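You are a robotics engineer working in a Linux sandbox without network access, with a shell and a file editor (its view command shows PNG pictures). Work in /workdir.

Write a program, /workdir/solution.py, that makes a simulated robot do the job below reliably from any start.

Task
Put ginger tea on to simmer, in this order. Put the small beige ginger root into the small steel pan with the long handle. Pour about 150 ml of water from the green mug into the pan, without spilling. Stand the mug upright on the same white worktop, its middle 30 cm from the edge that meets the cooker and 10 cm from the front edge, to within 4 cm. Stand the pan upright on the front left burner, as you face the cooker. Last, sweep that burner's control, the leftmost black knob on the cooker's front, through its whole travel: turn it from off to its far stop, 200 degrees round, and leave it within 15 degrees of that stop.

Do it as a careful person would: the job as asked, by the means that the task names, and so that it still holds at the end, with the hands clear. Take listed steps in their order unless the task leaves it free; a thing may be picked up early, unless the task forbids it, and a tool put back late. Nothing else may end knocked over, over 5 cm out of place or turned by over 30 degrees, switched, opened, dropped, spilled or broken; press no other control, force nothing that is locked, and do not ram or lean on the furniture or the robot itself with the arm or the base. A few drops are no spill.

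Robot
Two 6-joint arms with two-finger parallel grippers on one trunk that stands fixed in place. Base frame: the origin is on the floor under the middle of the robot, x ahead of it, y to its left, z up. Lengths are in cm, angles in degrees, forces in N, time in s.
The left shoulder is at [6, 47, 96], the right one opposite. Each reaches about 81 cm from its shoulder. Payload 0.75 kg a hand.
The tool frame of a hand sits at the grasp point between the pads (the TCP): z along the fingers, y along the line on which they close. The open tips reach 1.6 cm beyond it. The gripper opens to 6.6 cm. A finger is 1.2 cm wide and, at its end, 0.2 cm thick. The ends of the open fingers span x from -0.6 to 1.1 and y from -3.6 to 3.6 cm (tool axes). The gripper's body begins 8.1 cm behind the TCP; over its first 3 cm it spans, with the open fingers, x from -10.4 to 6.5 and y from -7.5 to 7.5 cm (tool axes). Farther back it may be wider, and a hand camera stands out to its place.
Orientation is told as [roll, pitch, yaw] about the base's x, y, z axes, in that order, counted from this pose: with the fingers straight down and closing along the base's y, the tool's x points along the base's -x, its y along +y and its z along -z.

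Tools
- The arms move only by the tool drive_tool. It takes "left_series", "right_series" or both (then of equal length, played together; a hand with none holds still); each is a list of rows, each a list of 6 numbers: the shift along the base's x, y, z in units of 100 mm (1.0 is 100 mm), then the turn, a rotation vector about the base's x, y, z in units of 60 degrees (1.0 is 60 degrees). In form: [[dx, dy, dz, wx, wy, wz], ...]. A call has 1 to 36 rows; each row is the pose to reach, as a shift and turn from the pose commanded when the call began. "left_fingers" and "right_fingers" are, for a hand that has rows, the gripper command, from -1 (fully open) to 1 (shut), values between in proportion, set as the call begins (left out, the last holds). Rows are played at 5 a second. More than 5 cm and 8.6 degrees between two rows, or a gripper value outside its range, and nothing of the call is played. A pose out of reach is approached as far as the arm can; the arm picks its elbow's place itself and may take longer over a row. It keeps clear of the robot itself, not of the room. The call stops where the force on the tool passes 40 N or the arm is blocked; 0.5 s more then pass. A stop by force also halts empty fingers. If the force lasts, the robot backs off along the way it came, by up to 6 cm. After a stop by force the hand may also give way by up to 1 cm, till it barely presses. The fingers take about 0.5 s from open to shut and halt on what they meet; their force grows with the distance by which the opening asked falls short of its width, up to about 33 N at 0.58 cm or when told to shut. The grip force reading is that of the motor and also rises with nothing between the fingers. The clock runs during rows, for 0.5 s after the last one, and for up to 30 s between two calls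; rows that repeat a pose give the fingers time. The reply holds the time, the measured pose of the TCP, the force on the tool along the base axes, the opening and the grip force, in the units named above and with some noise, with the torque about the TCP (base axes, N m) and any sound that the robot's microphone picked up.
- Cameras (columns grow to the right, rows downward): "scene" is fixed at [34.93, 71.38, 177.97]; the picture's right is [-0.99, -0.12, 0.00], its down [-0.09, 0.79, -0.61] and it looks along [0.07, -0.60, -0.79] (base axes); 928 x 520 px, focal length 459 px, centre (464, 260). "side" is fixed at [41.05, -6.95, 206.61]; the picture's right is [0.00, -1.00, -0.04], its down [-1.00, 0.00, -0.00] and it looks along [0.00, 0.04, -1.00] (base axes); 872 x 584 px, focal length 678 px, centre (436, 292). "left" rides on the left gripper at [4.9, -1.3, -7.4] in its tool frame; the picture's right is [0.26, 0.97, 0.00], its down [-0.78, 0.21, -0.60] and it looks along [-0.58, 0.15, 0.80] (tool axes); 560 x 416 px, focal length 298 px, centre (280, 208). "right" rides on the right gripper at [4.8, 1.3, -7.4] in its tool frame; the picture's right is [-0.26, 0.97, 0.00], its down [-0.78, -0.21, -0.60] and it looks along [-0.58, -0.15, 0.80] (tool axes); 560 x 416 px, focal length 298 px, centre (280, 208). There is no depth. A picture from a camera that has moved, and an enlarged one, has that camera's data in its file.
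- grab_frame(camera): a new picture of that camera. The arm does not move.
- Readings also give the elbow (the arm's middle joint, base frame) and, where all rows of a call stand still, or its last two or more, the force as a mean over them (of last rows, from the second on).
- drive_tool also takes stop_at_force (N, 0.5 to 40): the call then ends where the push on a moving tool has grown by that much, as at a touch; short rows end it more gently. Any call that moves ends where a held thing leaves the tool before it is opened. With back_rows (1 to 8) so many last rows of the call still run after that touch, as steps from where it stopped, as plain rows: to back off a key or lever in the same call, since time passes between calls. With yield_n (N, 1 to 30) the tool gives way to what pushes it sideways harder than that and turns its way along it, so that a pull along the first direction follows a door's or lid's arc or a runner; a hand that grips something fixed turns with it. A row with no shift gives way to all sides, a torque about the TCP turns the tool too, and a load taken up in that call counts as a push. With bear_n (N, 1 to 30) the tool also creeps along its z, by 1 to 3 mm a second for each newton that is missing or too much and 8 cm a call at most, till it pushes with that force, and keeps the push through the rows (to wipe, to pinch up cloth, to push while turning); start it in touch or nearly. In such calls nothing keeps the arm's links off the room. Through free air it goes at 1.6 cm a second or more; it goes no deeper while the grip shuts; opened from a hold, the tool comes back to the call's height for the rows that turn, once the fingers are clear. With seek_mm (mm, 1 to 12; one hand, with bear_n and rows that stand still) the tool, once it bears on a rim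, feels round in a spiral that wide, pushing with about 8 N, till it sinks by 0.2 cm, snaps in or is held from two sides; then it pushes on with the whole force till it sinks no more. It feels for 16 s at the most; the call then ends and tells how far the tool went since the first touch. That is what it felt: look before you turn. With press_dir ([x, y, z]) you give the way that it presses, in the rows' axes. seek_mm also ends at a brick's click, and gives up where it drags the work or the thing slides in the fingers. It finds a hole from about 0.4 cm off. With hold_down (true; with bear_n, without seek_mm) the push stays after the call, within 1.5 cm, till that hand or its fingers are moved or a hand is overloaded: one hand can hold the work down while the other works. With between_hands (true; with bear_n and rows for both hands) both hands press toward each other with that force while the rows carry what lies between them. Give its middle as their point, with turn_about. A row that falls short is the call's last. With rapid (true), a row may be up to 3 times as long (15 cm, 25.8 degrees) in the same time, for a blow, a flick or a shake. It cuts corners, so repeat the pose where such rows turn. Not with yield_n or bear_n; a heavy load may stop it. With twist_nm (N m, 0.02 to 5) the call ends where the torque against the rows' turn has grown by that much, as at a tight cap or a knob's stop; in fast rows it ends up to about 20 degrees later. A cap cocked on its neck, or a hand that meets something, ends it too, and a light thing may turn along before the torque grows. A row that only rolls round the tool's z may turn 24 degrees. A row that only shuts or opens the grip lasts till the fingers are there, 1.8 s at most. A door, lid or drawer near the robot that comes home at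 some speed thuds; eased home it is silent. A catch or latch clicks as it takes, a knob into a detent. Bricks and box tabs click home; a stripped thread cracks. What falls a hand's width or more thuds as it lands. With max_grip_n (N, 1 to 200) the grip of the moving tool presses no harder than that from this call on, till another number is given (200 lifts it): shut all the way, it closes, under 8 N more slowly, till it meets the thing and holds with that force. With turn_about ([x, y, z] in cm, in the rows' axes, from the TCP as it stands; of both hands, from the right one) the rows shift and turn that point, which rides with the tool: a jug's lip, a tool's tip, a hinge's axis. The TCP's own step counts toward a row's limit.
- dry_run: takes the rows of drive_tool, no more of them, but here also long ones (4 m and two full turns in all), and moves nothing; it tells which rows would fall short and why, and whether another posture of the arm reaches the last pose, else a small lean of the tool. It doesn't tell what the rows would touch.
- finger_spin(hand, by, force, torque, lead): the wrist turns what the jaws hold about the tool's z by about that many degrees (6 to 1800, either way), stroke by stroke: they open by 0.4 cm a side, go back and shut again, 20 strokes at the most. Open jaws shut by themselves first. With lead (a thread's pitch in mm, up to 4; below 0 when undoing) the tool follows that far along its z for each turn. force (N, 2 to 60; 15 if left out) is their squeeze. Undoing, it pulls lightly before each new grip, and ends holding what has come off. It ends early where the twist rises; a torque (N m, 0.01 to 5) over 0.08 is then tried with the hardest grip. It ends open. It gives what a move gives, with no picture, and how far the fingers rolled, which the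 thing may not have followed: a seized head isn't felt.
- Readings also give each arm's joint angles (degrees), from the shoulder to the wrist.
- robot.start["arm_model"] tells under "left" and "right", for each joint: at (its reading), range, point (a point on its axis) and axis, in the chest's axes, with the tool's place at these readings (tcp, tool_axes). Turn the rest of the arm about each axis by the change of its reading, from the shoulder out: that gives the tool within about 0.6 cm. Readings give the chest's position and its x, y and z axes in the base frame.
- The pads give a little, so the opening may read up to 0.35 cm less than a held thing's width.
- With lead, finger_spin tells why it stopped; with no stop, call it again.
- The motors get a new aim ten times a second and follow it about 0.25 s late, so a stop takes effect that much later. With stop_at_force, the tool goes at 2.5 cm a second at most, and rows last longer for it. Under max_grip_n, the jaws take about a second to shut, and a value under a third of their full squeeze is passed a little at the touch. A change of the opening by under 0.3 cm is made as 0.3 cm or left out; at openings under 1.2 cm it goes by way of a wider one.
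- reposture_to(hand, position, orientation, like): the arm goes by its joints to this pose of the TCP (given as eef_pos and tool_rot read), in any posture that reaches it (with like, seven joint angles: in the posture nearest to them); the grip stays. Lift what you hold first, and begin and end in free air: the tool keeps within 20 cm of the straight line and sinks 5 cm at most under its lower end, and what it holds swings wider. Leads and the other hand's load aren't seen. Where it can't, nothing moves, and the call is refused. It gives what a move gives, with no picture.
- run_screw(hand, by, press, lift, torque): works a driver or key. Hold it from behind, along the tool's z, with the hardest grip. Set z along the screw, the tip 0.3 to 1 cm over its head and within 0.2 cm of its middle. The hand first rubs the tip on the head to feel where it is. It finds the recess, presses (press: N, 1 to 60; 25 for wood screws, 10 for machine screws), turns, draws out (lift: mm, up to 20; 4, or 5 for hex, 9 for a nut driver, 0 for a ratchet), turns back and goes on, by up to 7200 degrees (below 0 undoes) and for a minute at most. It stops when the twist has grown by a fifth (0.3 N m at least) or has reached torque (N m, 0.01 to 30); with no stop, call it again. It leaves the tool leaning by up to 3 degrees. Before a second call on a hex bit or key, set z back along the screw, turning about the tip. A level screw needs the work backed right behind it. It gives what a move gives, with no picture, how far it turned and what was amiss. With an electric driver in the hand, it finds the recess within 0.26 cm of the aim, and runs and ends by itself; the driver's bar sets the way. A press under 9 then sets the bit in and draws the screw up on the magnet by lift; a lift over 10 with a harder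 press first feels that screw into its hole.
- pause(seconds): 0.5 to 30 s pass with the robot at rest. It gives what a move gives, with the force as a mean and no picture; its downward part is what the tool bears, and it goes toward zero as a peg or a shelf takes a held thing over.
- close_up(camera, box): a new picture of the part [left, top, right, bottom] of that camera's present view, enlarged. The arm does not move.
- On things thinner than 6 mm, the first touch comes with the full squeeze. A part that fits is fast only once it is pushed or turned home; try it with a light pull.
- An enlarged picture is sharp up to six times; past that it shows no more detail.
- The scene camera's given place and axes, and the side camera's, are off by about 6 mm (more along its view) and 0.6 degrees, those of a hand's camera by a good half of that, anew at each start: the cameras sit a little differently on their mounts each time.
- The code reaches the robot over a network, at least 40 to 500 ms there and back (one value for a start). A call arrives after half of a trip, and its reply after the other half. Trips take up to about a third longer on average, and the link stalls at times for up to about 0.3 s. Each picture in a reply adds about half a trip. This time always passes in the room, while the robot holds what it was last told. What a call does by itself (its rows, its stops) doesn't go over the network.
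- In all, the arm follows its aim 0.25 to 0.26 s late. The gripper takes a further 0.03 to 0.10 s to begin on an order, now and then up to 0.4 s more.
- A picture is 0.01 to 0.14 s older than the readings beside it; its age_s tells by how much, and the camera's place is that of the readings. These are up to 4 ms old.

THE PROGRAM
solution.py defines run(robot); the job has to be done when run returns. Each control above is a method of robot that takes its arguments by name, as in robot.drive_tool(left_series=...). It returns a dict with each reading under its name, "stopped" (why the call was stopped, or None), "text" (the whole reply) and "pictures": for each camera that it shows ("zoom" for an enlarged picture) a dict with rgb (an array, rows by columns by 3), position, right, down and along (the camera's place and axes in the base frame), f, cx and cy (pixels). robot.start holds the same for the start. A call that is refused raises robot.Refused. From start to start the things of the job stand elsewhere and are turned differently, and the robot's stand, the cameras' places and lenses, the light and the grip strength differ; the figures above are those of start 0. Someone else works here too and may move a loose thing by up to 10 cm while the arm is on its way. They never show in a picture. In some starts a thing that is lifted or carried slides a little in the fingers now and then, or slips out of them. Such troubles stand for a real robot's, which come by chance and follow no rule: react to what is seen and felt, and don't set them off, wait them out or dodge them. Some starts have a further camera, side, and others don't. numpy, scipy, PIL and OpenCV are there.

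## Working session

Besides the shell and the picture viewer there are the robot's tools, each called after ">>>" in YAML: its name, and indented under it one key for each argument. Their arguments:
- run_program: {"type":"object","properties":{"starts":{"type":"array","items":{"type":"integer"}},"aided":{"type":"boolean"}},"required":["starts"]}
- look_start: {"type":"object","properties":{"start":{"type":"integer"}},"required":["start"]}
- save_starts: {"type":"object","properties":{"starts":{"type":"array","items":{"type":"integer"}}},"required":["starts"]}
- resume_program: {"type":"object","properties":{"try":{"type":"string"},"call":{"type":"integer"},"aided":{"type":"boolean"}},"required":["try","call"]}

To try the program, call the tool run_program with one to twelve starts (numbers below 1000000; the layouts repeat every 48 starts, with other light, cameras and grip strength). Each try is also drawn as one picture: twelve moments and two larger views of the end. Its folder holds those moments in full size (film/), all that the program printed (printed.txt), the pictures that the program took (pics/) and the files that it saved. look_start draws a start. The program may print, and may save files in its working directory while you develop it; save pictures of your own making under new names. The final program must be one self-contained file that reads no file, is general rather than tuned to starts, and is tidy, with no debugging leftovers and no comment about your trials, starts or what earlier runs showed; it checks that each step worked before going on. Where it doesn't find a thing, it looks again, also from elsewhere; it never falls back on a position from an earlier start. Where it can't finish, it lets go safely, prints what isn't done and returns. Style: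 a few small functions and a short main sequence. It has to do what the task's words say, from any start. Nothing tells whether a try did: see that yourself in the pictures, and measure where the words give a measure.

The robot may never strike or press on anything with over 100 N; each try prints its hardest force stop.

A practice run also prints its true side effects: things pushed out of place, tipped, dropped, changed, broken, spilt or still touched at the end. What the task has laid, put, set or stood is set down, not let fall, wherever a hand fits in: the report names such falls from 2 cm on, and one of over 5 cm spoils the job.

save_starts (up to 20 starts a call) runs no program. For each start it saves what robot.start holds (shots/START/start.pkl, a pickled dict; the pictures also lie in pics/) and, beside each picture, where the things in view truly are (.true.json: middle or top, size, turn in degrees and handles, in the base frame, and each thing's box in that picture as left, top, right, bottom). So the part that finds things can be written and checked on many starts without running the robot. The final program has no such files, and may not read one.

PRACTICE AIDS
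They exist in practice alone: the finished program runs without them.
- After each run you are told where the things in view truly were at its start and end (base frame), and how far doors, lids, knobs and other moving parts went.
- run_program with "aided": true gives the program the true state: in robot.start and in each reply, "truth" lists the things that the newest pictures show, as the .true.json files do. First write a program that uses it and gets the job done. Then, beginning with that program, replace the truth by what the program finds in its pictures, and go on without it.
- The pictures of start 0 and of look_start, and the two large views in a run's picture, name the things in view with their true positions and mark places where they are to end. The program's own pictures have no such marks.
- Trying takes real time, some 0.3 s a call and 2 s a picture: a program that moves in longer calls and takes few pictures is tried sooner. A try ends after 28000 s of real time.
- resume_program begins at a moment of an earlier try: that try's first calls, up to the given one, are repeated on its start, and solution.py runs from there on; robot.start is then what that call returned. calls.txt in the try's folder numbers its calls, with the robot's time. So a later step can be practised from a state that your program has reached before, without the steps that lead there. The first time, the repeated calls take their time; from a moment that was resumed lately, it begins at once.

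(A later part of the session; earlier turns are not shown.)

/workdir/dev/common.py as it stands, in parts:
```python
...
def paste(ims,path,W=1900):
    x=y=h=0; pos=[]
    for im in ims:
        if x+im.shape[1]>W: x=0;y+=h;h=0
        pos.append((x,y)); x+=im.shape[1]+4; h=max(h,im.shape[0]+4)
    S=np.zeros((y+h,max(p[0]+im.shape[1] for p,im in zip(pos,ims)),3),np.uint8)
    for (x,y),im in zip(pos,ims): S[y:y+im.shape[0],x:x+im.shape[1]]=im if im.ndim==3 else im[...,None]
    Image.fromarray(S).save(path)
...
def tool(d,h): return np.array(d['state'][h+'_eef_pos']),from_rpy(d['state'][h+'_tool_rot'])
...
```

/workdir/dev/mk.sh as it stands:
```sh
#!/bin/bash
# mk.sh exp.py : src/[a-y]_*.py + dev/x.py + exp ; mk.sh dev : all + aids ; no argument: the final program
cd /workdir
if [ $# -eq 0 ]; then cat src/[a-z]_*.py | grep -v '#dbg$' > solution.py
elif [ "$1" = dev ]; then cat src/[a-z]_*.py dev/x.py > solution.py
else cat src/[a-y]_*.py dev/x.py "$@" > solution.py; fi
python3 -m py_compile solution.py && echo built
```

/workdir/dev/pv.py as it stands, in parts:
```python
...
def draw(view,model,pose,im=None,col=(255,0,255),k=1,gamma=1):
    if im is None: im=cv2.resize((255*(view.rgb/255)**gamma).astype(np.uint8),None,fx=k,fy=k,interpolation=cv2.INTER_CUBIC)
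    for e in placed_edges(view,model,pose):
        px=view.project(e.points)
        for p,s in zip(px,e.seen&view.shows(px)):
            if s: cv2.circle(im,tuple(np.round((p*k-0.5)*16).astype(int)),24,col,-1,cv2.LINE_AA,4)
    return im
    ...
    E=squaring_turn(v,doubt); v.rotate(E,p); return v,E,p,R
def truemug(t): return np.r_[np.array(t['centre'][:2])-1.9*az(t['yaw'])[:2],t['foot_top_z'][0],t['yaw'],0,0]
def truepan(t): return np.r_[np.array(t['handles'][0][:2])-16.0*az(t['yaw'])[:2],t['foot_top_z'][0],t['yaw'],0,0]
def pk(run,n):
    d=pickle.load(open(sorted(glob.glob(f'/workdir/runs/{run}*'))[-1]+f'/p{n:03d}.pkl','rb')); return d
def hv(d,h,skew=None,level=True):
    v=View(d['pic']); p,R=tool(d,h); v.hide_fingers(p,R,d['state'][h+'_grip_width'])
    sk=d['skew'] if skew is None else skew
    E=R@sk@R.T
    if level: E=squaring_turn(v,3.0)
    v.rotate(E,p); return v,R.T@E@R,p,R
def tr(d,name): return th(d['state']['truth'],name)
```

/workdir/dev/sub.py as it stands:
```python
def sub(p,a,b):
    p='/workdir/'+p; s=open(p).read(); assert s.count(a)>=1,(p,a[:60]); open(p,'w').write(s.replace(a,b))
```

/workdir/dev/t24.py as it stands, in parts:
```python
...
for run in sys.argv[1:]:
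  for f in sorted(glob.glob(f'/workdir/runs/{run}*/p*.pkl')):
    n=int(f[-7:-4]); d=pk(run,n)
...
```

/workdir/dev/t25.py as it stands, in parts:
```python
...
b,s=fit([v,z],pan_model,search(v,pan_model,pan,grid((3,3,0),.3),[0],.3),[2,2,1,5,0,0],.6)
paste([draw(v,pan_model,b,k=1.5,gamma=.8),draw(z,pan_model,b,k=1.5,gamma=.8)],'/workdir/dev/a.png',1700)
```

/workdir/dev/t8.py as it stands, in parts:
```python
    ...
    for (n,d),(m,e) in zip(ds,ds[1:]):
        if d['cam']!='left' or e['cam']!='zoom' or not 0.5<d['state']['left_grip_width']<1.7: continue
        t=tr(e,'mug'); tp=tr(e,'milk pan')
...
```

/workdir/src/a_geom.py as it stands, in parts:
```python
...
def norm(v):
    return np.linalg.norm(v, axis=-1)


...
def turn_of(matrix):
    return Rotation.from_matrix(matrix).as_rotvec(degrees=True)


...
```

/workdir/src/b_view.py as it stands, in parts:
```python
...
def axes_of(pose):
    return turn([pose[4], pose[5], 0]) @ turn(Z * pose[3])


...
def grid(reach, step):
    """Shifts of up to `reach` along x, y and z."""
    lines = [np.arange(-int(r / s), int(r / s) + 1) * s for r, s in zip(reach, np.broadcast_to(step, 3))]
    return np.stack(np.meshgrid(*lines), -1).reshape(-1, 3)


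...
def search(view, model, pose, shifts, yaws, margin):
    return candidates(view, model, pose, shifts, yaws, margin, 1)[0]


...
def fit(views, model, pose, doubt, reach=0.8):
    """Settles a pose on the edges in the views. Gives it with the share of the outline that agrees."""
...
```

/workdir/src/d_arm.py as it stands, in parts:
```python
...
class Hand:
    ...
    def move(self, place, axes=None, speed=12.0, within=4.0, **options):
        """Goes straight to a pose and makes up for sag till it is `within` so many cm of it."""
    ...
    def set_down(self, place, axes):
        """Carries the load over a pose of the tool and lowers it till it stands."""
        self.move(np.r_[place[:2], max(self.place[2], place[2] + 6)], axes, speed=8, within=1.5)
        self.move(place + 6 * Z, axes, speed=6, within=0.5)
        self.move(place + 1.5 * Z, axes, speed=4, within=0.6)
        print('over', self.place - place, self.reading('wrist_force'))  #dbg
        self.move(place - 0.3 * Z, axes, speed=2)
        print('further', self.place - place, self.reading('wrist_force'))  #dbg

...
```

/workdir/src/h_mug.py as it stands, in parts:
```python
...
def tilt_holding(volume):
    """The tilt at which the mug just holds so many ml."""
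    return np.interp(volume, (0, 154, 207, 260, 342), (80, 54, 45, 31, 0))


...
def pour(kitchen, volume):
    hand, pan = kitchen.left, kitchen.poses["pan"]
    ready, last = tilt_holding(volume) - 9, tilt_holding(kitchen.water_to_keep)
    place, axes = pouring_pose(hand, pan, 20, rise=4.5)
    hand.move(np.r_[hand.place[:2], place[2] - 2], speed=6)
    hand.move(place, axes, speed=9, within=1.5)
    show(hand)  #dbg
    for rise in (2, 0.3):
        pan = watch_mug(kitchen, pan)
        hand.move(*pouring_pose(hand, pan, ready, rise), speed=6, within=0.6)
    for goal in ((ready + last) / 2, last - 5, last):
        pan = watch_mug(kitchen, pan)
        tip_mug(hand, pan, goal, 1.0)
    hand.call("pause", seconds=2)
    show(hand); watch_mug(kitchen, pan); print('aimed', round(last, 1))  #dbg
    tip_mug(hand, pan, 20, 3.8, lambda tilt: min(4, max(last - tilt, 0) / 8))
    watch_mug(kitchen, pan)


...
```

```bash
cd /workdir/dev && cat > ed.py <<'EOF'
from sub import sub
sub('src/d_arm.py','''        self.move(place + 1.5 * Z, axes, speed=4, within=0.6)''','''        self.move(place + 1.5 * Z, axes, speed=2.5, within=0.6, stop_at_force=35)''')
sub('src/d_arm.py','''        self.move(place - 0.3 * Z, axes, speed=2)''','''        self.move(place - 0.3 * Z, axes, speed=2, stop_at_force=35)''')
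sub('src/h_mug.py','''tilt_holding(kitchen.water_to_keep)
''','''tilt_holding(kitchen.water_to_keep) - 1
''')
EOF
python3 ed.py; cat >> x.py <<'EOF'
import builtins
def print(*a, **k):
    with open('log.txt', 'a') as f: builtins.print(*a, **k, file=f)
    if a and isinstance(a[0], str) and a[0].split()[:1] and a[0].split()[0] in ('Setback:', 'Done.', 'Not', 'STOP', 'poured'): builtins.print(*a, **k)
EOF
cd ..; dev/mk.sh dev
```

```text
built
```

>>> run_program:
  starts: [0,3,6,2]
  aided: true

```text
start 0: the program ran to its end; ended at 535 s after 312 calls; force stops 5, the hardest at 40 N; side effects: ginger root was let fall 3 cm into its place; picture: runs/044_start0/film.png
truly, at the start (base frame, cm): ginger root middle [43.6, 0.8, 92.4], turned -80.0 degrees; milk pan middle [61.9, 1.9, 96.3], turned -125.0 degrees; mug middle [48.4, 12.9, 96.1], turned 150.0 degrees; left worktop top [54.0, 23.0, 91.4], turned -90.0 degrees; front left ring top [56.5, -26.5, 94.6], turned -90.0 degrees; front left knob middle [36.8, -22.9, 85.3], turned to 0.0 degrees (shut 0.0, open 200.0); back right knob middle [36.8, -60.0, 85.3], turned to 0.0 degrees (shut 0.0, open 200.0); back left knob middle [36.8, -34.0, 85.3], turned to 0.0 degrees (shut 0.0, open 200.0); front right knob middle [36.8, -71.1, 85.3], turned to 0.0 degrees (shut 0.0, open 200.0); burner cap middle [56.5, -67.5, 92.7], turned -90.0 degrees; burner cap middle [56.5, -26.5, 92.7], turned -90.0 degrees
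truly, at the end (base frame, cm): ginger root middle [56.6, -27.0, 96.1], turned -40.0 degrees; milk pan middle [51.6, -31.8, 99.5], turned -131.0 degrees; mug middle [50.8, 22.6, 96.1], turned 169.0 degrees; left worktop top [54.0, 23.0, 91.4], turned -90.0 degrees; front left ring top [56.5, -26.5, 94.6], turned -90.0 degrees; front left knob middle [36.8, -22.9, 85.3], turned to 200.0 degrees (shut 0.0, open 200.0); back right knob middle [36.8, -60.0, 85.3], turned to 0.0 degrees (shut 0.0, open 200.0); back left knob middle [36.8, -34.0, 85.3], turned to 0.0 degrees (shut 0.0, open 200.0); front right knob middle [36.8, -71.1, 85.3], turned to 0.0 degrees (shut 0.0, open 200.0); burner cap middle [56.5, -67.5, 92.7], turned -90.0 degrees; burner cap middle [56.5, -26.5, 92.7], turned -90.0 degrees
truly, parts that move: front left knob turns from 0 (shut) to 200 (open) degrees: 0 at the start, 0 to 200 on the way, 200 at the end; back right knob turns from 0 (shut) to 200 (open) degrees: 0 at the start, 0 to 0 on the way, 0 at the end; back left knob turns from 0 (shut) to 200 (open) degrees: 0 at the start, 0 to 0 on the way, 0 at the end; front right knob turns from 0 (shut) to 200 (open) degrees: 0 at the start, 0 to 0 on the way, 0 at the end; utensil drawer slides from 0 (shut) to 400 (open) mm: 0 at the start, 0 to 0 on the way, 0 at the end; oven door turns from 0 (shut) to 88 (open) degrees: -0 at the start, -0 to -0 on the way, -0 at the end
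STOP stopped in row 6 (left hand): the force on the tool passed its limit at 40 
STOP stopped in row 7 (left hand): the force on the tool passed its limit at 40 
STOP stopped in row 6 (left hand): the force on the tool passed its limit at 40 
Setback: the mug can't be tilted
Setback: it found no way there; nothing moved
STOP stopped in row 3 (left hand): the force on the tool passed its limit at 40 
STOP stopped in row 3 (left hand): the force on the tool passed its limit at 40 
Setback: the left arm is blocked
poured 154.90015277606187
Done.

start 3: the program ran to its end; ended at 352 s after 236 calls; force stops 0; side effects: none; picture: runs/044_start3/film.png
truly, at the start (base frame, cm): ginger root middle [39.0, 11.7, 92.4], turned -78.0 degrees; milk pan middle [56.9, 16.9, 96.3], turned -125.0 degrees; mug middle [43.4, 27.9, 96.1], turned 150.0 degrees; left worktop top [49.0, 38.0, 91.4], turned -90.0 degrees; front left ring top [51.5, -11.5, 94.6], turned -90.0 degrees; front left knob middle [31.8, -7.9, 85.3], turned to 0.0 degrees (shut 0.0, open 200.0); back right knob middle [31.8, -45.0, 85.3], turned to 0.0 degrees (shut 0.0, open 200.0); front right knob middle [31.8, -56.1, 85.3], turned to 0.0 degrees (shut 0.0, open 200.0); burner cap middle [51.5, -52.5, 92.7], turned -90.0 degrees; right hob grate middle [63.2, -49.6, 92.7], turned -90.0 degrees; back left knob middle [31.8, -19.0, 85.3], turned to 0.0 degrees (shut 0.0, open 200.0); pink gerbera middle [76.2, 13.6, 115.6], turned -90.0 degrees
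truly, at the end (base frame, cm): ginger root middle [49.8, -7.7, 96.2], turned -23.0 degrees; milk pan middle [45.7, -16.6, 99.5], turned -124.0 degrees; mug middle [45.7, 36.4, 96.1], turned 165.0 degrees; left worktop top [49.0, 38.0, 91.4], turned -90.0 degrees; front left ring top [51.5, -11.5, 94.6], turned -90.0 degrees; front left knob middle [31.8, -7.9, 85.3], turned to 199.7 degrees (shut 0.0, open 200.0); back right knob middle [31.8, -45.0, 85.3], turned to 0.0 degrees (shut 0.0, open 200.0); front right knob middle [31.8, -56.1, 85.3], turned to 0.0 degrees (shut 0.0, open 200.0); burner cap middle [51.5, -52.5, 92.7], turned -90.0 degrees; right hob grate middle [63.2, -49.6, 92.7], turned -90.0 degrees; back left knob middle [31.8, -19.0, 85.3], turned to 0.0 degrees (shut 0.0, open 200.0)
truly, parts that move: front left knob turns from 0 (shut) to 200 (open) degrees: 0 at the start, 0 to 200 on the way, 199.7 at the end; back right knob turns from 0 (shut) to 200 (open) degrees: 0 at the start, 0 to 0 on the way, 0 at the end; front right knob turns from 0 (shut) to 200 (open) degrees: 0 at the start, 0 to 0 on the way, 0 at the end; back left knob turns from 0 (shut) to 200 (open) degrees: 0 at the start, 0 to 0 on the way, 0 at the end; utensil drawer slides from 0 (shut) to 400 (open) mm: 0 at the start, 0 to 0 on the way, 0 at the end; oven door turns from 0 (shut) to 88 (open) degrees: -0 at the start, -0 to -0 on the way, -0 at the end
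STOP stopped in row 4 (left hand): the held thing left the tool; the commanded p
Setback: the ginger isn't between the fingers
poured 146.241138024605
Setback: the pan's handle isn't before the fingers
Done.

start 6: the program ran to its end; ended at 463 s after 283 calls; force stops 1, the hardest at 41 N; side effects: ginger root was let fall 2 cm into its place; picture: runs/044_start6/film.png
truly, at the start (base frame, cm): ginger root middle [34.6, -10.2, 92.4], turned 92.0 degrees; milk pan middle [51.9, -8.2, 96.3], turned -125.0 degrees; mug middle [38.4, 2.9, 96.1], turned 150.0 degrees; left worktop top [44.0, 13.0, 91.4], turned -90.0 degrees; front left ring top [46.5, -36.5, 94.6], turned -90.0 degrees; front left knob middle [26.8, -32.9, 85.3], turned to 0.0 degrees (shut 0.0, open 200.0); burner cap middle [46.5, -36.5, 92.7], turned -90.0 degrees; pink gerbera middle [71.2, -11.4, 115.6], turned -90.0 degrees; back left knob middle [26.8, -44.0, 85.3], turned to 0.0 degrees (shut 0.0, open 200.0)
truly, at the end (base frame, cm): ginger root middle [45.4, -36.2, 96.1], turned 129.0 degrees; milk pan middle [41.9, -42.9, 99.5], turned -124.0 degrees; mug middle [40.7, 12.3, 96.1], turned 151.0 degrees; left worktop top [44.0, 13.0, 91.4], turned -90.0 degrees; front left ring top [46.5, -36.5, 94.6], turned -90.0 degrees; front left knob middle [26.8, -32.9, 85.3], turned to 200.0 degrees (shut 0.0, open 200.0); back left knob middle [26.8, -44.0, 85.3], turned to 0.0 degrees (shut 0.0, open 200.0); burner cap middle [46.5, -36.5, 92.7], turned -90.0 degrees; left hob grate middle [58.1, -39.4, 92.7], turned -90.0 degrees; back right knob middle [26.8, -70.0, 85.3], turned to 0.0 degrees (shut 0.0, open 200.0); burner cap middle [46.5, -77.5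, 92.7], turned -90.0 degrees
truly, parts that move: front left knob turns from 0 (shut) to 200 (open) degrees: 0 at the start, 0 to 200 on the way, 200 at the end; back left knob turns from 0 (shut) to 200 (open) degrees: 0 at the start, 0 to 0 on the way, 0 at the end; back right knob turns from 0 (shut) to 200 (open) degrees: 0 at the start, 0 to 0 on the way, 0 at the end; utensil drawer slides from 0 (shut) to 400 (open) mm: 0 at the start, 0 to 0 on the way, 0 at the end; front right knob turns from 0 (shut) to 200 (open) degrees: 0 at the start, 0 to 0 on the way, 0 at the end; oven door turns from 0 (shut) to 88 (open) degrees: -0 at the start, -0 to -0 on the way, -0 at the end
STOP stopped in row 3 (left hand): the force on the tool passed its limit at 41 
Setback: the mug isn't before the fingers
poured 138.54423602330996
Done.

start 2: the program ran to its end; ended at 123 s after 89 calls; force stops 0; side effects: ginger root was let fall 2 cm into its place; picture: runs/044_start2/film.png
truly, at the start (base frame, cm): ginger root middle [38.5, -6.6, 92.4], turned 97.0 degrees; milk pan middle [56.9, -3.2, 96.3], turned -125.0 degrees; mug middle [43.5, 7.9, 96.1], turned 150.0 degrees; left worktop top [49.0, 18.0, 91.4], turned -90.0 degrees; front left ring top [51.5, -31.5, 94.6], turned -90.0 degrees; front left knob middle [31.8, -27.9, 85.3], turned to 0.0 degrees (shut 0.0, open 200.0); burner cap middle [51.5, -31.5, 92.7], turned -90.0 degrees; back left knob middle [31.8, -39.0, 85.3], turned to 0.0 degrees (shut 0.0, open 200.0)
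truly, at the end (base frame, cm): ginger root middle [61.0, 2.4, 92.9], turned 152.0 degrees; milk pan middle [56.9, -3.2, 96.3], turned -125.0 degrees; mug middle [43.5, 7.9, 96.1], turned 150.0 degrees; left worktop top [49.0, 18.0, 91.4], turned -90.0 degrees; front left ring top [51.5, -31.5, 94.6], turned -90.0 degrees; front left knob middle [31.8, -27.9, 85.3], turned to 0.0 degrees (shut 0.0, open 200.0); back left knob middle [31.8, -39.0, 85.3], turned to 0.0 degrees (shut 0.0, open 200.0); back right knob middle [31.8, -65.0, 85.3], turned to 0.0 degrees (shut 0.0, open 200.0); burner cap middle [51.5, -31.5, 92.7], turned -90.0 degrees; burner cap middle [51.5, -72.5, 92.7], turned -90.0 degrees; front right knob middle [31.8, -76.1, 85.3], turned to 0.0 degrees (shut 0.0, open 200.0); left hob grate middle [63.1, -34.4, 92.7], turned -90.0 degrees
truly, parts that move: front left knob turns from 0 (shut) to 200 (open) degrees: 0 at the start, 0 to 0 on the way, 0 at the end; back left knob turns from 0 (shut) to 200 (open) degrees: 0 at the start, 0 to 0 on the way, 0 at the end; back right knob turns from 0 (shut) to 200 (open) degrees: 0 at the start, 0 to 0 on the way, 0 at the end; front right knob turns from 0 (shut) to 200 (open) degrees: 0 at the start, 0 to 0 on the way, 0 at the end; utensil drawer slides from 0 (shut) to 400 (open) mm: 0 at the start, 0 to 0 on the way, 0 at the end
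Setback: it found no way there; nothing moved
Setback: it found no way there; nothing moved
Setback: it found no way there; nothing moved
Setback: it found no way there; nothing moved
Not done: the water into the pan and the mug to its place; the pan onto the burner; the knob to its far stop
```

```bash
cd /workdir && sed -n '5,200p' runs/044_start0/log.txt | cut -c1-215 | grep -v "^knob\|^at \|^turned"; echo; tail -12 runs/044_start2/log.txt | cut -c1-200; tail -8 runs/044_start2/calls.txt
```

```text
gripped [ 0.06  0.09 -0.64] 2.55
inspect pan [  66.01    7.72   91.82 -124.94] 0.52 [-2.25 -0.01  0.93]
release [0.   0.   6.65] [ 0.02 -0.    0.52] dip 39
inspect pan [  66.15    7.98   92.05 -124.94] 0.6 [-2.89  0.53  0.22]
ginger area 9.10133343884432
inspect mug [ 49.61  11.79  91.54 150.61] 0.45 [-2.74  0.92 -0.4 ]
water [ 49.57  11.83  91.69 150.76] 0.37 depth 3.63 0.43 ml 203
inspect pan [  66.8     7.01   92.32 -125.33] 0.6 [-1.02 -0.42 -1.18]
near [ 50.59  12.24  92.12 150.62  -0.03  -0.07] 0.62 [ 3.36  1.7  -0.97]
near [ 50.77  12.42  92.13 150.63  -0.05  -0.07] 0.59 [ 3.02  1.46 -1.2 ]
 t 101.7 l [ 55.34   4.51 113.21] [  36.   -78.1 -109.3] F [-3.  0.  1.] w 0.57 32.7 q [ 29.  29.   0.  67.  82.  44. -95.] 
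handle [0.08 0.12] 0.58 watch 0.38 tilt 11.4 slid [-3.  7.  6.] pan [ 1.5 -1.2 -0.7] ('true', 13, 105.7) err [-0.8 -0.2 -0.5] edge [-3.6 -2.2 14.1]
handle [0.07 0.12] 0.57 watch 0.66 tilt 37.2 slid [-13.  11.   2.] pan [-0.9  1.1  0.4] ('true', 38, 100.0) err [-0.3  0.  -0.5] edge [-0.5 -3.   8.8]
handle [0.08 0.12] 0.56 watch 0.58 tilt 37.2 slid [-13.  11.   2.] pan [-0.2 -0.   0.2] ('true', 39, 98.3) err [-0.4 -0.  -0.5] edge [-0.2 -3.4  7.3]
handle [0.05 0.13] 0.59 watch 0.64 tilt 52.3 slid [-12.  12.   2.] pan [-0.1 -0.   0.5] ('true', 54, 98.3) err [-0.4  0.1 -0.6] edge [ 0.2 -4.3  7.6]
handle [0.06 0.13] 0.58 watch 0.5 tilt 64.6 slid [-12.  12.   2.] pan [-0.1  0.   0.4] ('true', 67, 98.2) err [-0.3  0.3 -0.6] edge [ 0.1 -4.7  7.5]
 t 135.0 l [ 62.37   7.44 111.63] [-126.3  -41.3   41.2] F [-10.   4.  -1.] w 0.54 33.0 q [ 23.  51.   0.  53. 129.  64. -80.] 
handle [0.05 0.13] 0.58 watch 0.55 tilt 70.5 slid [-12.  11.   2.] pan [0.  0.  0.1] ('true', 72, 98.1) err [-0.4  0.2 -0.6] edge [ 0.1 -5.2  7.3]
aimed 70.1
STOP stopped in row 6 (left hand): the force on the tool passed its limit at 40 
STOP stopped in row 7 (left hand): the force on the tool passed its limit at 40 
STOP stopped in row 6 (left hand): the force on the tool passed its limit at 40 
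Setback: the mug can't be tilted
over [ 0.22 -0.14  1.85] [ 2.7 -0.1  2.6]
further [ 0.01 -0.03  0.39] [2.6 0.1 6. ]
locate [('mug', array([ 50.38,  14.06,  91.4 , 143.86]), 0.36), ('pan', array([  66.39,    8.89,   91.4 , -124.67]), 0.55)]
inspect mug [49.95 13.06 91.44 -6.12] 0.36 [-3.05  0.44 -0.21]
water [49.85 13.11 91.62 -6.13] 0.33 depth 7.68 0.13 ml 47
inspect mug [ 49.85  12.97  91.46 145.92] 0.5 [-2.48  1.14 -0.26]
water [ 49.8   13.    91.6  146.09] 0.4 depth 8.05 0.16 ml 33
inspect mug [ 49.97  13.03  91.56 -19.01] 0.33 [-3.01  0.82 -0.01]
water [ 49.85  13.08  91.72 -19.03] 0.32 depth 7.68 0.13 ml 47
Setback: it found no way there; nothing moved
locate [('mug', array([ 50.41,  14.03,  91.4 , 143.77]), 0.36), ('pan', array([  66.43,    8.84,   91.4 , -124.7 ]), 0.55)]
inspect mug [ 49.92  13.08  91.56 -21.19] 0.39 [-2.92  0.96 -0.23]
water [ 49.85  13.12  91.7  -21.19] 0.35 depth 7.78 0.18 ml 43
inspect mug [ 49.95  13.    91.46 145.94] 0.41 [-2.77  1.01 -0.37]
water [ 49.86  13.04  91.62 146.22] 0.36 depth 7.83 0.14 ml 41
inspect mug [ 50.05  12.89  91.54 -33.84] 0.34 [-2.67  0.41 -0.33]
water [ 49.92  12.98  91.69 -33.8 ] 0.26 depth 7.5 0.17 ml 54
STOP stopped in row 3 (left hand): the force on the tool passed its limit at 40 
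SHORT [ 57.  49.   0.  47. -64. 120.  97.]
STOP stopped in row 3 (left hand): the force on the tool passed its limit at 40 
Setback: the left arm is blocked
locate [('mug', array([ 50.77,  13.79,  91.4 , 144.38]), 0.39), ('pan', array([  66.44,    8.81,   91.4 , -124.69]), 0.55)]
inspect mug [ 50.31  12.83  91.54 -45.43] 0.38 [-2.89  0.81 -0.38]
water [ 50.21  12.89  91.69 -45.43] 0.34 depth 7.65 0.14 ml 48
inspect mug [ 50.31  12.79  91.46 146.42] 0.39 [-2.69  0.92 -0.35]
water [ 50.2   12.84  91.65 146.73] 0.35 depth 7.73 0.14 ml 45
inspect mug [ 50.31  12.81  91.59 146.94] 0.36 [-2.77  0.72 -0.15]
water [ 50.2   12.87  91.73 147.14] 0.36 depth 7.6 0.13 ml 50
near [ 51.28  13.35  92.18 146.96  -0.07  -0.03] 0.58 [ 2.36  1.75 -1.52]
near [ 51.21  13.28  92.12 146.96  -0.07  -0.07] 0.58 [ 3.46  1.31 -1.64]
over [-0.17  0.08  1.43] [-1.   1.2  1.7]
further [-0.04  0.03 -0.48] [-8.   1.2  0.4]
 t 310.2 l [46.7  24.74 97.89] [  47.3  -63.8 -156.3] F [-8.  1.  0.] w 0.78 33.4 q [   5.   30.    0.   90.   70.   90. -142.] 
[0.   0.   1.57] ('true', 2, 92.3)
rolled [ 0.16 -0.06  0.54] ('true', 0, 91.4)
inspect mug [52.45 22.14 91.67  2.13] 0.34 [-3.94 -1.2  -3.56]
water [52.41 22.14 91.79  2.14] 0.31 depth 7.93 0.18 ml 38
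inspect mug [ 52.4   22.05  91.55 170.43] 0.42 [-2.96  0.8  -0.79]
water [ 52.34  22.05  91.6  170.27] 0.35 depth 7.65 0.24 ml 48
poured 154.90015277606187
burner [ 14.   -18.75   0.2 ] [0.78] [ 0.94 -0.19  0.7 ]
inspect pan [  66.43    7.51   92.2  -125.17] 0.54 [ 1.03  0.64 -0.06]
near t 357.5 r [ 54.45  -9.57 102.16] [ 63.6  -0.1 -35.9] F [-14.  -8.  -0.] w 6.6 0.0 q [31. 21.  0. 90. 72. 22.  9.] 
handle [-0.79  0.22  0.1 ] 0.4 [ 0.62 -0.24 -0.35]
grip t 365.0 r [57.01 -4.77 99.89] [ 64.1   0.1 -35.1] F [-6. -8.  3.] w 2.31 33.7 q [34. 32.  0. 78. 67. 21. 15.] 
('true', 1, 91.4)
lifted t 372.4 r [ 55.23  -7.82 112.58] [ 71.9   1.9 -34.7] F [16. 12. -7.] w 2.19 32.6 q [31. 19.  0. 78. 63. 26. 23.] 
('true', 12, 100.0)
over [ 0.01 -0.02  1.53] [2.3 1.6 4. ]
further [ 0.13 -0.05  0.33] [-0.2 -1.3  9.3]
down ('true', 3, 94.2)
inspect pan [  56.5   -26.51   95.67 -125.  ] 0.53 [ 1.43 -0.41  0.82]
off burner [ 0.8  -0.03  1.07]
Done.

Setback: it found no way there; nothing moved
locate [('mug', array([ 44.78,   6.52,  91.4 , 149.69]), 0.48), ('pan', array([  61.3 ,    2.27,   91.4 , -124.89]), 0.57)]
inspect mug [45.31  7.7  91.28  4.83] 0.4 [-3.4  -1.92  2.43]
water [45.22  7.76 91.46  4.86] 0.34 depth 3.53 0.41 ml 207
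inspect pan [  61.34    3.18   91.01 -125.05] 0.65 [ 0.96  0.55 -1.64]
Setback: it found no way there; nothing moved
locate [('mug', array([ 44.88,   6.5 ,  91.4 , 149.3 ]), 0.48), ('pan', array([  61.4 ,    2.27,   91.4 , -124.91]), 0.57)]
inspect mug [45.36  7.71 91.09  4.57] 0.4 [-3.4  -1.96  2.49]
water [45.27  7.77 91.4   4.62] 0.33 depth 3.53 0.43 ml 207
inspect pan [  61.27    3.18   90.91 -125.  ] 0.67 [ 1.17  0.47 -1.41]
Setback: it found no way there; nothing moved
Not done: the water into the pan and the mug to its place; the pan onto the burner; the knob to its far stop
78 111.9 s close_up
79 115.1 s reposture_to
80 116.1 s drive_tool
81 116.1 s grab_frame
82 119.4 s reposture_to
83 120.3 s drive_tool
84 122.5 s reposture_to
85 123.5 s drive_tool
```

```bash
cd /workdir && grep -n -B6 -A3 "Setback" runs/044_start3/log.txt runs/044_start6/log.txt | cut -d- -f3- | cut -c1-170; cd dev; cat > t26.py <<'EOF'
from pv import *
np.set_printoptions(precision=2, suppress=True, linewidth=200)
ims=[]
for run in sys.argv[1:]:
  k=0
  for f in sorted(glob.glob(f'/workdir/runs/{run}*/p*.pkl')):
    n=int(f[-7:-4]); d=pk(run,n)
    if d['cam']!='left': continue
    t=tr(d,'mug'); p,R=tool(d,'left')
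    if not t or d['state']['left_grip_width']<6 or norm(p[:2]-truemug(t)[:2])>7 or p[2]<103: continue
    v,sk,p,R=hv(d,'left'); k+=1
    if k>2: break
    g=truemug(t); m=search(v,mug_model,g,grid((2,2,1),.3),[0],.4); m,s=fit([v],mug_model,m,[2,2,1,5,0,0],.6)
    print(run,n,m[:4]-g[:4],'%.2f'%s,turn_of(sk))
    im=draw(v,mug_model,m,gamma=.7); cv2.putText(im,run[4:]+' %d'%n,(4,16),0,.6,(255,255,0),2); ims.append(im)
paste(ims,'/workdir/dev/a.png',1700)
EOF
python3 t26.py 044_start0 044_start2 044_start3 044_start6
```

```text
locate [('ginger', array([ 39.65,  11.97,  91.4 , 102.69]), 0.53), ('mug', array([ 45.64,  27.46,  91.4 , 150.62]), 0.49), ('pan', array([  62.31,   23.35,   91.4 , -125.
inspect ginger [ 39.44  11.93  91.58 104.18] 0.64 [-0.92 -0.64 -1.51]
near [ 39.32  11.7   91.72 103.08] 0.6 [-0.86 -0.71 -1.31]
at ginger [ 0.05 -0.01 -0.04] [ 0.6 -1.6  6.4]
gripped [ 0.04 -0.02 -0.3 ] 2.38
STOP stopped in row 4 (left hand): the held thing left the tool; the commanded p
runs/044_start3/log.txt:7:Setback: the ginger isn't between the fingers
locate [('mug', array([ 45.57,  27.5 ,  91.4 , 150.63]), 0.5), ('pan', array([  62.24,   23.38,   91.4 , -125.26]), 0.61)]
inspect pan [  61.93   23.36   91.96 -125.26] 0.52 [-1.65 -0.92 -1.69]
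ginger area 0.0

water [ 47.75  36.14  91.48 166.48] 0.35 depth 7.65 0.22 ml 48
poured 146.241138024605
burner [ 14.25 -17.75   0.2 ] [0.85] [ 0.08 -2.17  4.48]
inspect pan [  62.29   23.35   91.1  -124.68] 0.44 [ 0.35 -2.13  4.21]
near t 198.7 r [ 50.72   6.1  100.57] [ 63.   -2.9 -31.1] F [ -3. -10.  11.] w 6.6 0.0 q [47. 36.  0. 67. 34. 17. 50.] 
handle [-1.58  0.65 -0.66] 0.09 [-1.23 -1.17  4.39]
runs/044_start3/log.txt:48:Setback: the pan's handle isn't before the fingers
inspect pan [  61.9    24.8    91.12 -122.41] 0.48 [ 0.28 -2.23  4.19]
near t 218.2 r [ 50.72   7.24 101.  ] [ 63.6  -2.7 -28.7] F [-14. -11.   2.] w 6.6 0.0 q [47. 38.  0. 63. 37. 19. 46.] 
handle [-1.54  0.59  0.09] 0.28 [-1.33 -1.42  4.1 ]

ginger area 7.317440245303997
inspect mug [ 39.99   2.62  91.59 -40.9 ] 0.32 [-5.6 -1.7 -0.4]
water [ 39.91   2.66  91.71 -40.93] 0.28 depth 3.58 0.4 ml 205
inspect pan [  56.07   -1.53   89.68 -122.92] 0.63 [-1.45  1.37 -1.78]
STOP stopped in row 3 (left hand): the force on the tool passed its limit at 41 
near [ 38.06   5.1   91.97 -40.9   -0.    -0.  ] 0.12 [ 3.21 -4.83 -2.43]
runs/044_start6/log.txt:15:Setback: the mug isn't before the fingers
locate [('mug', array([ 40.35,   2.63,  91.4 , 161.98]), 0.42), ('pan', array([  56.11,   -1.52,   91.4 , -122.99]), 0.64)]
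inspect mug [ 40.22   2.79  91.31 162.61] 0.42 [-4.78 -1.55 -0.45]
water [ 40.16   2.84  91.45 162.51] 0.34 depth 3.7 0.39 ml 200
044_start0 32 [ 0.  -1.5  0.9  0. ] 0.00 [-2.89  0.53  0.22]
044_start0 35 [-0.42 -0.16  0.12  0.52] 0.44 [-2.74  0.92 -0.4 ]
044_start2 35 [ 0.6 -1.5  0.9  0. ] 0.00 [-3.39 -2.22  3.52]
044_start2 38 [ 0.23  0.77 -0.14 -0.52] 0.40 [-3.35 -2.19  2.4 ]
044_start3 64 [ 0.31 -0.19  0.01  1.18] 0.34 [ 1.21 -1.63 -1.64]
044_start3 125 [ 0.27  0.24 -0.14  1.18] 0.42 [-0.81 -0.52 -1.55]
044_start6 34 [ 1.2 -0.3  0.3  0. ] 0.00 [-4.51 -1.5   1.46]
044_start6 38 [-0.05  0.65  0.03  0.15] 0.33 [-5.6 -1.7 -0.4]
```

View /workdir/dev/a.png

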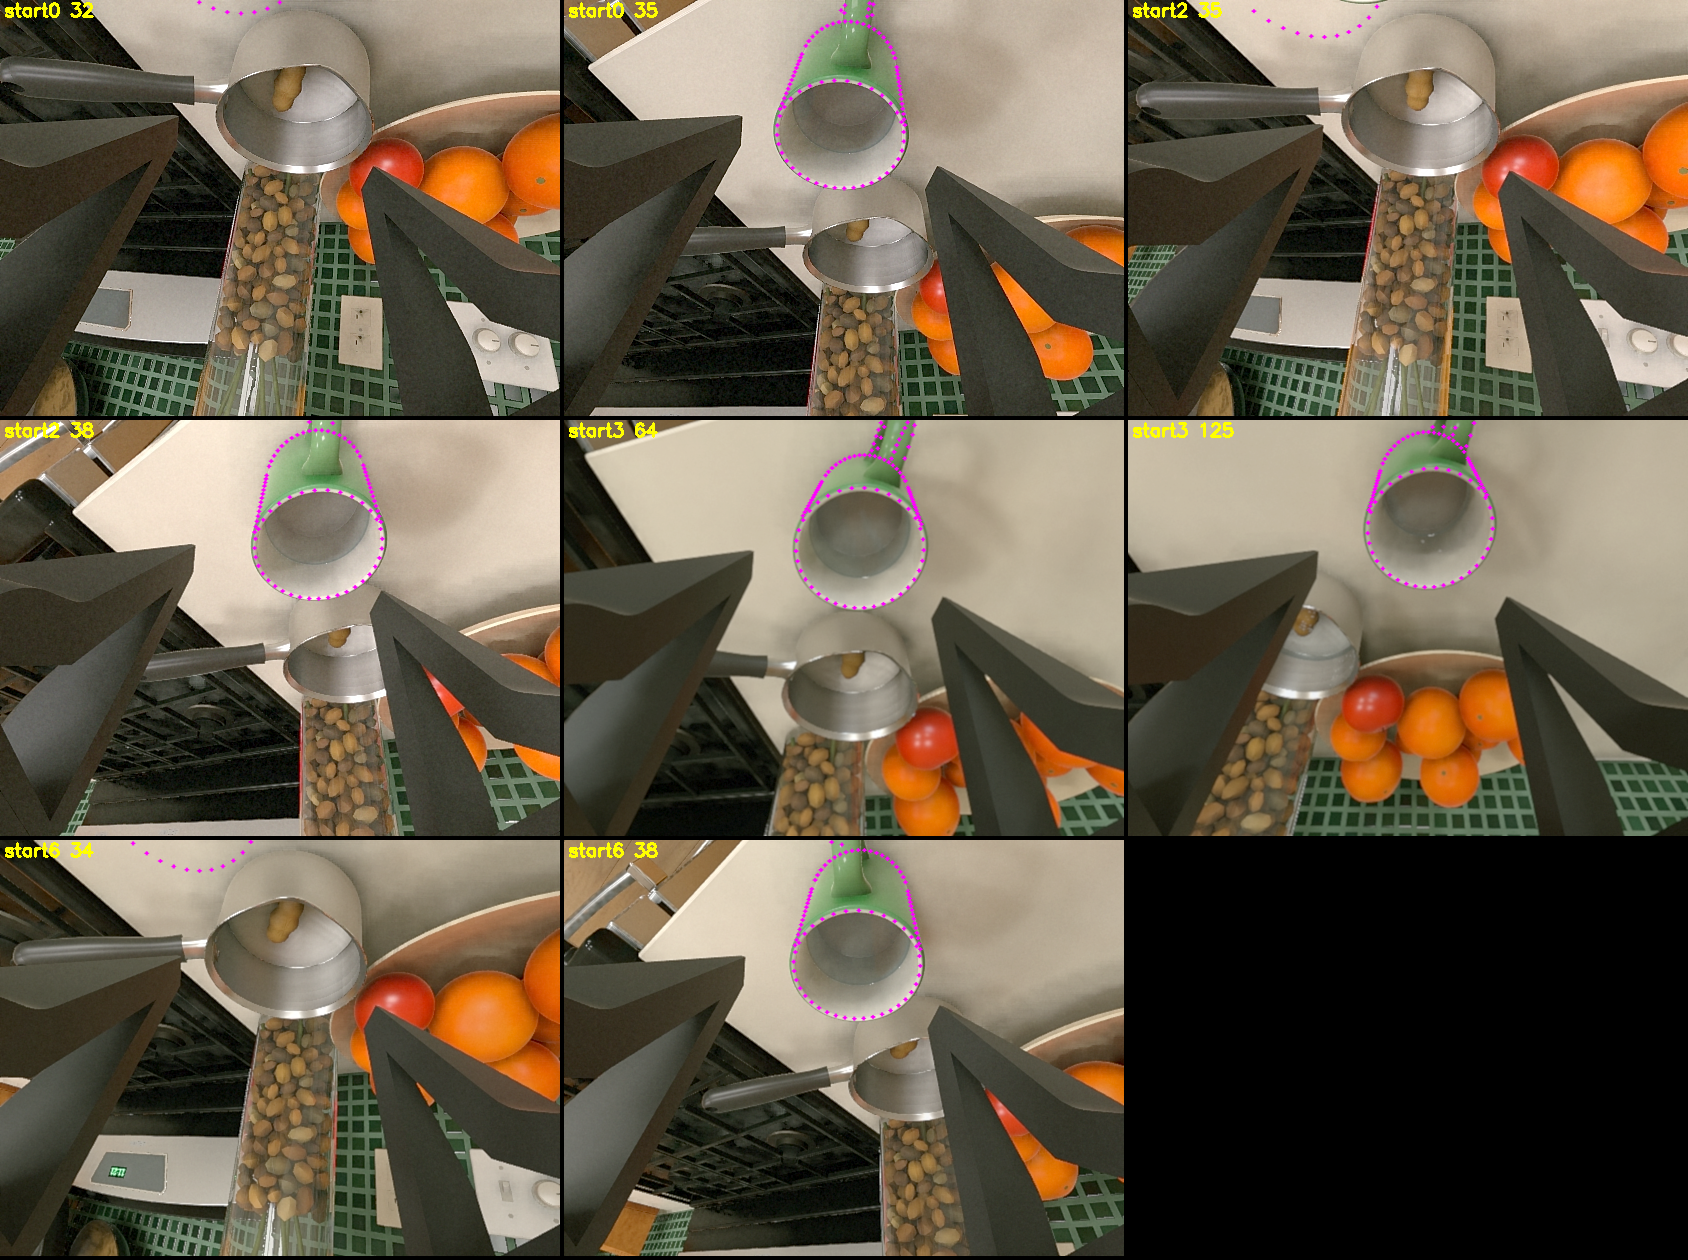

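```bash
cd /workdir/dev; cat > t27.py <<'EOF'
from pv import *
np.set_printoptions(precision=2, suppress=True, linewidth=200)
ims=[]
for run in sys.argv[1:]:
  for f in sorted(glob.glob(f'/workdir/runs/{run}*/p*.pkl')):
    n=int(f[-7:-4]); d=pk(run,n)
    if d['cam']!='right': continue
    t=tr(d,'milk pan'); p,R=tool(d,'right')
    if not t or t['foot_top_z'][0]>92 or p[2]>112 or p[0]<30: continue
    v,sk,p,R=hv(d,'right'); g=truepan(t)
    near=abs(R[2,1])>.5
    M=pan_handle_end_on if near else pan_model
    m=search(v,M,g,grid((1.8,1.8,1.5),.3),[0],.2); m,s=fit([v],M,m,[.5,.5,.5,0,0,0] if near else [2,2,1,15,0,0],.4)
    print(run,n,'true',g[:4],m[:4]-g[:4],'%.2f'%s,turn_of(sk),'tcp',(p-g[:3])@axes_of(g))
    im=draw(v,pan_model,m,gamma=.6); cv2.putText(im,run[4:]+' %d'%n,(4,16),0,.6,(255,255,0),2); ims.append(im)
paste(ims,'/workdir/dev/a.png',1700)
EOF
python3 t27.py 044_start3 044_start0
```

```text
044_start3 137 true [  61.58   22.81   91.4  -125.  ] [ 0.68  0.47 -0.28  0.44] 0.51 [ 0.35 -2.13  4.21] tcp [23.13  0.78 15.28]
044_start3 143 true [  60.54   23.91   87.2  -121.  ] [1.49 1.47 1.18 0.  ] 0.07 [-1.23 -1.17  4.39] tcp [20.33  0.76 13.37]
044_start3 152 true [  60.88   24.37   91.4  -122.  ] [ 1.02  0.46 -0.28 -0.58] 0.44 [ 0.28 -2.23  4.19] tcp [23.8   0.67 15.84]
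044_start3 156 true [  60.73   24.78   91.4  -127.  ] [ 0.61 -0.46  0.    0.  ] 0.49 [-1.33 -1.42  4.1 ] tcp [20.03  2.56  9.6 ]
044_start0 209 true [  66.48    7.81   91.4  -125.  ] [-0.21 -0.45  0.86  0.05] 0.48 [ 1.03  0.64 -0.06] tcp [22.29 -0.51 15.96]
044_start0 214 true [  66.23    8.28   91.4  -127.  ] [-0.37 -0.97  1.05  0.  ] 0.46 [ 0.62 -0.24 -0.35] tcp [21.34  1.33 10.76]
```

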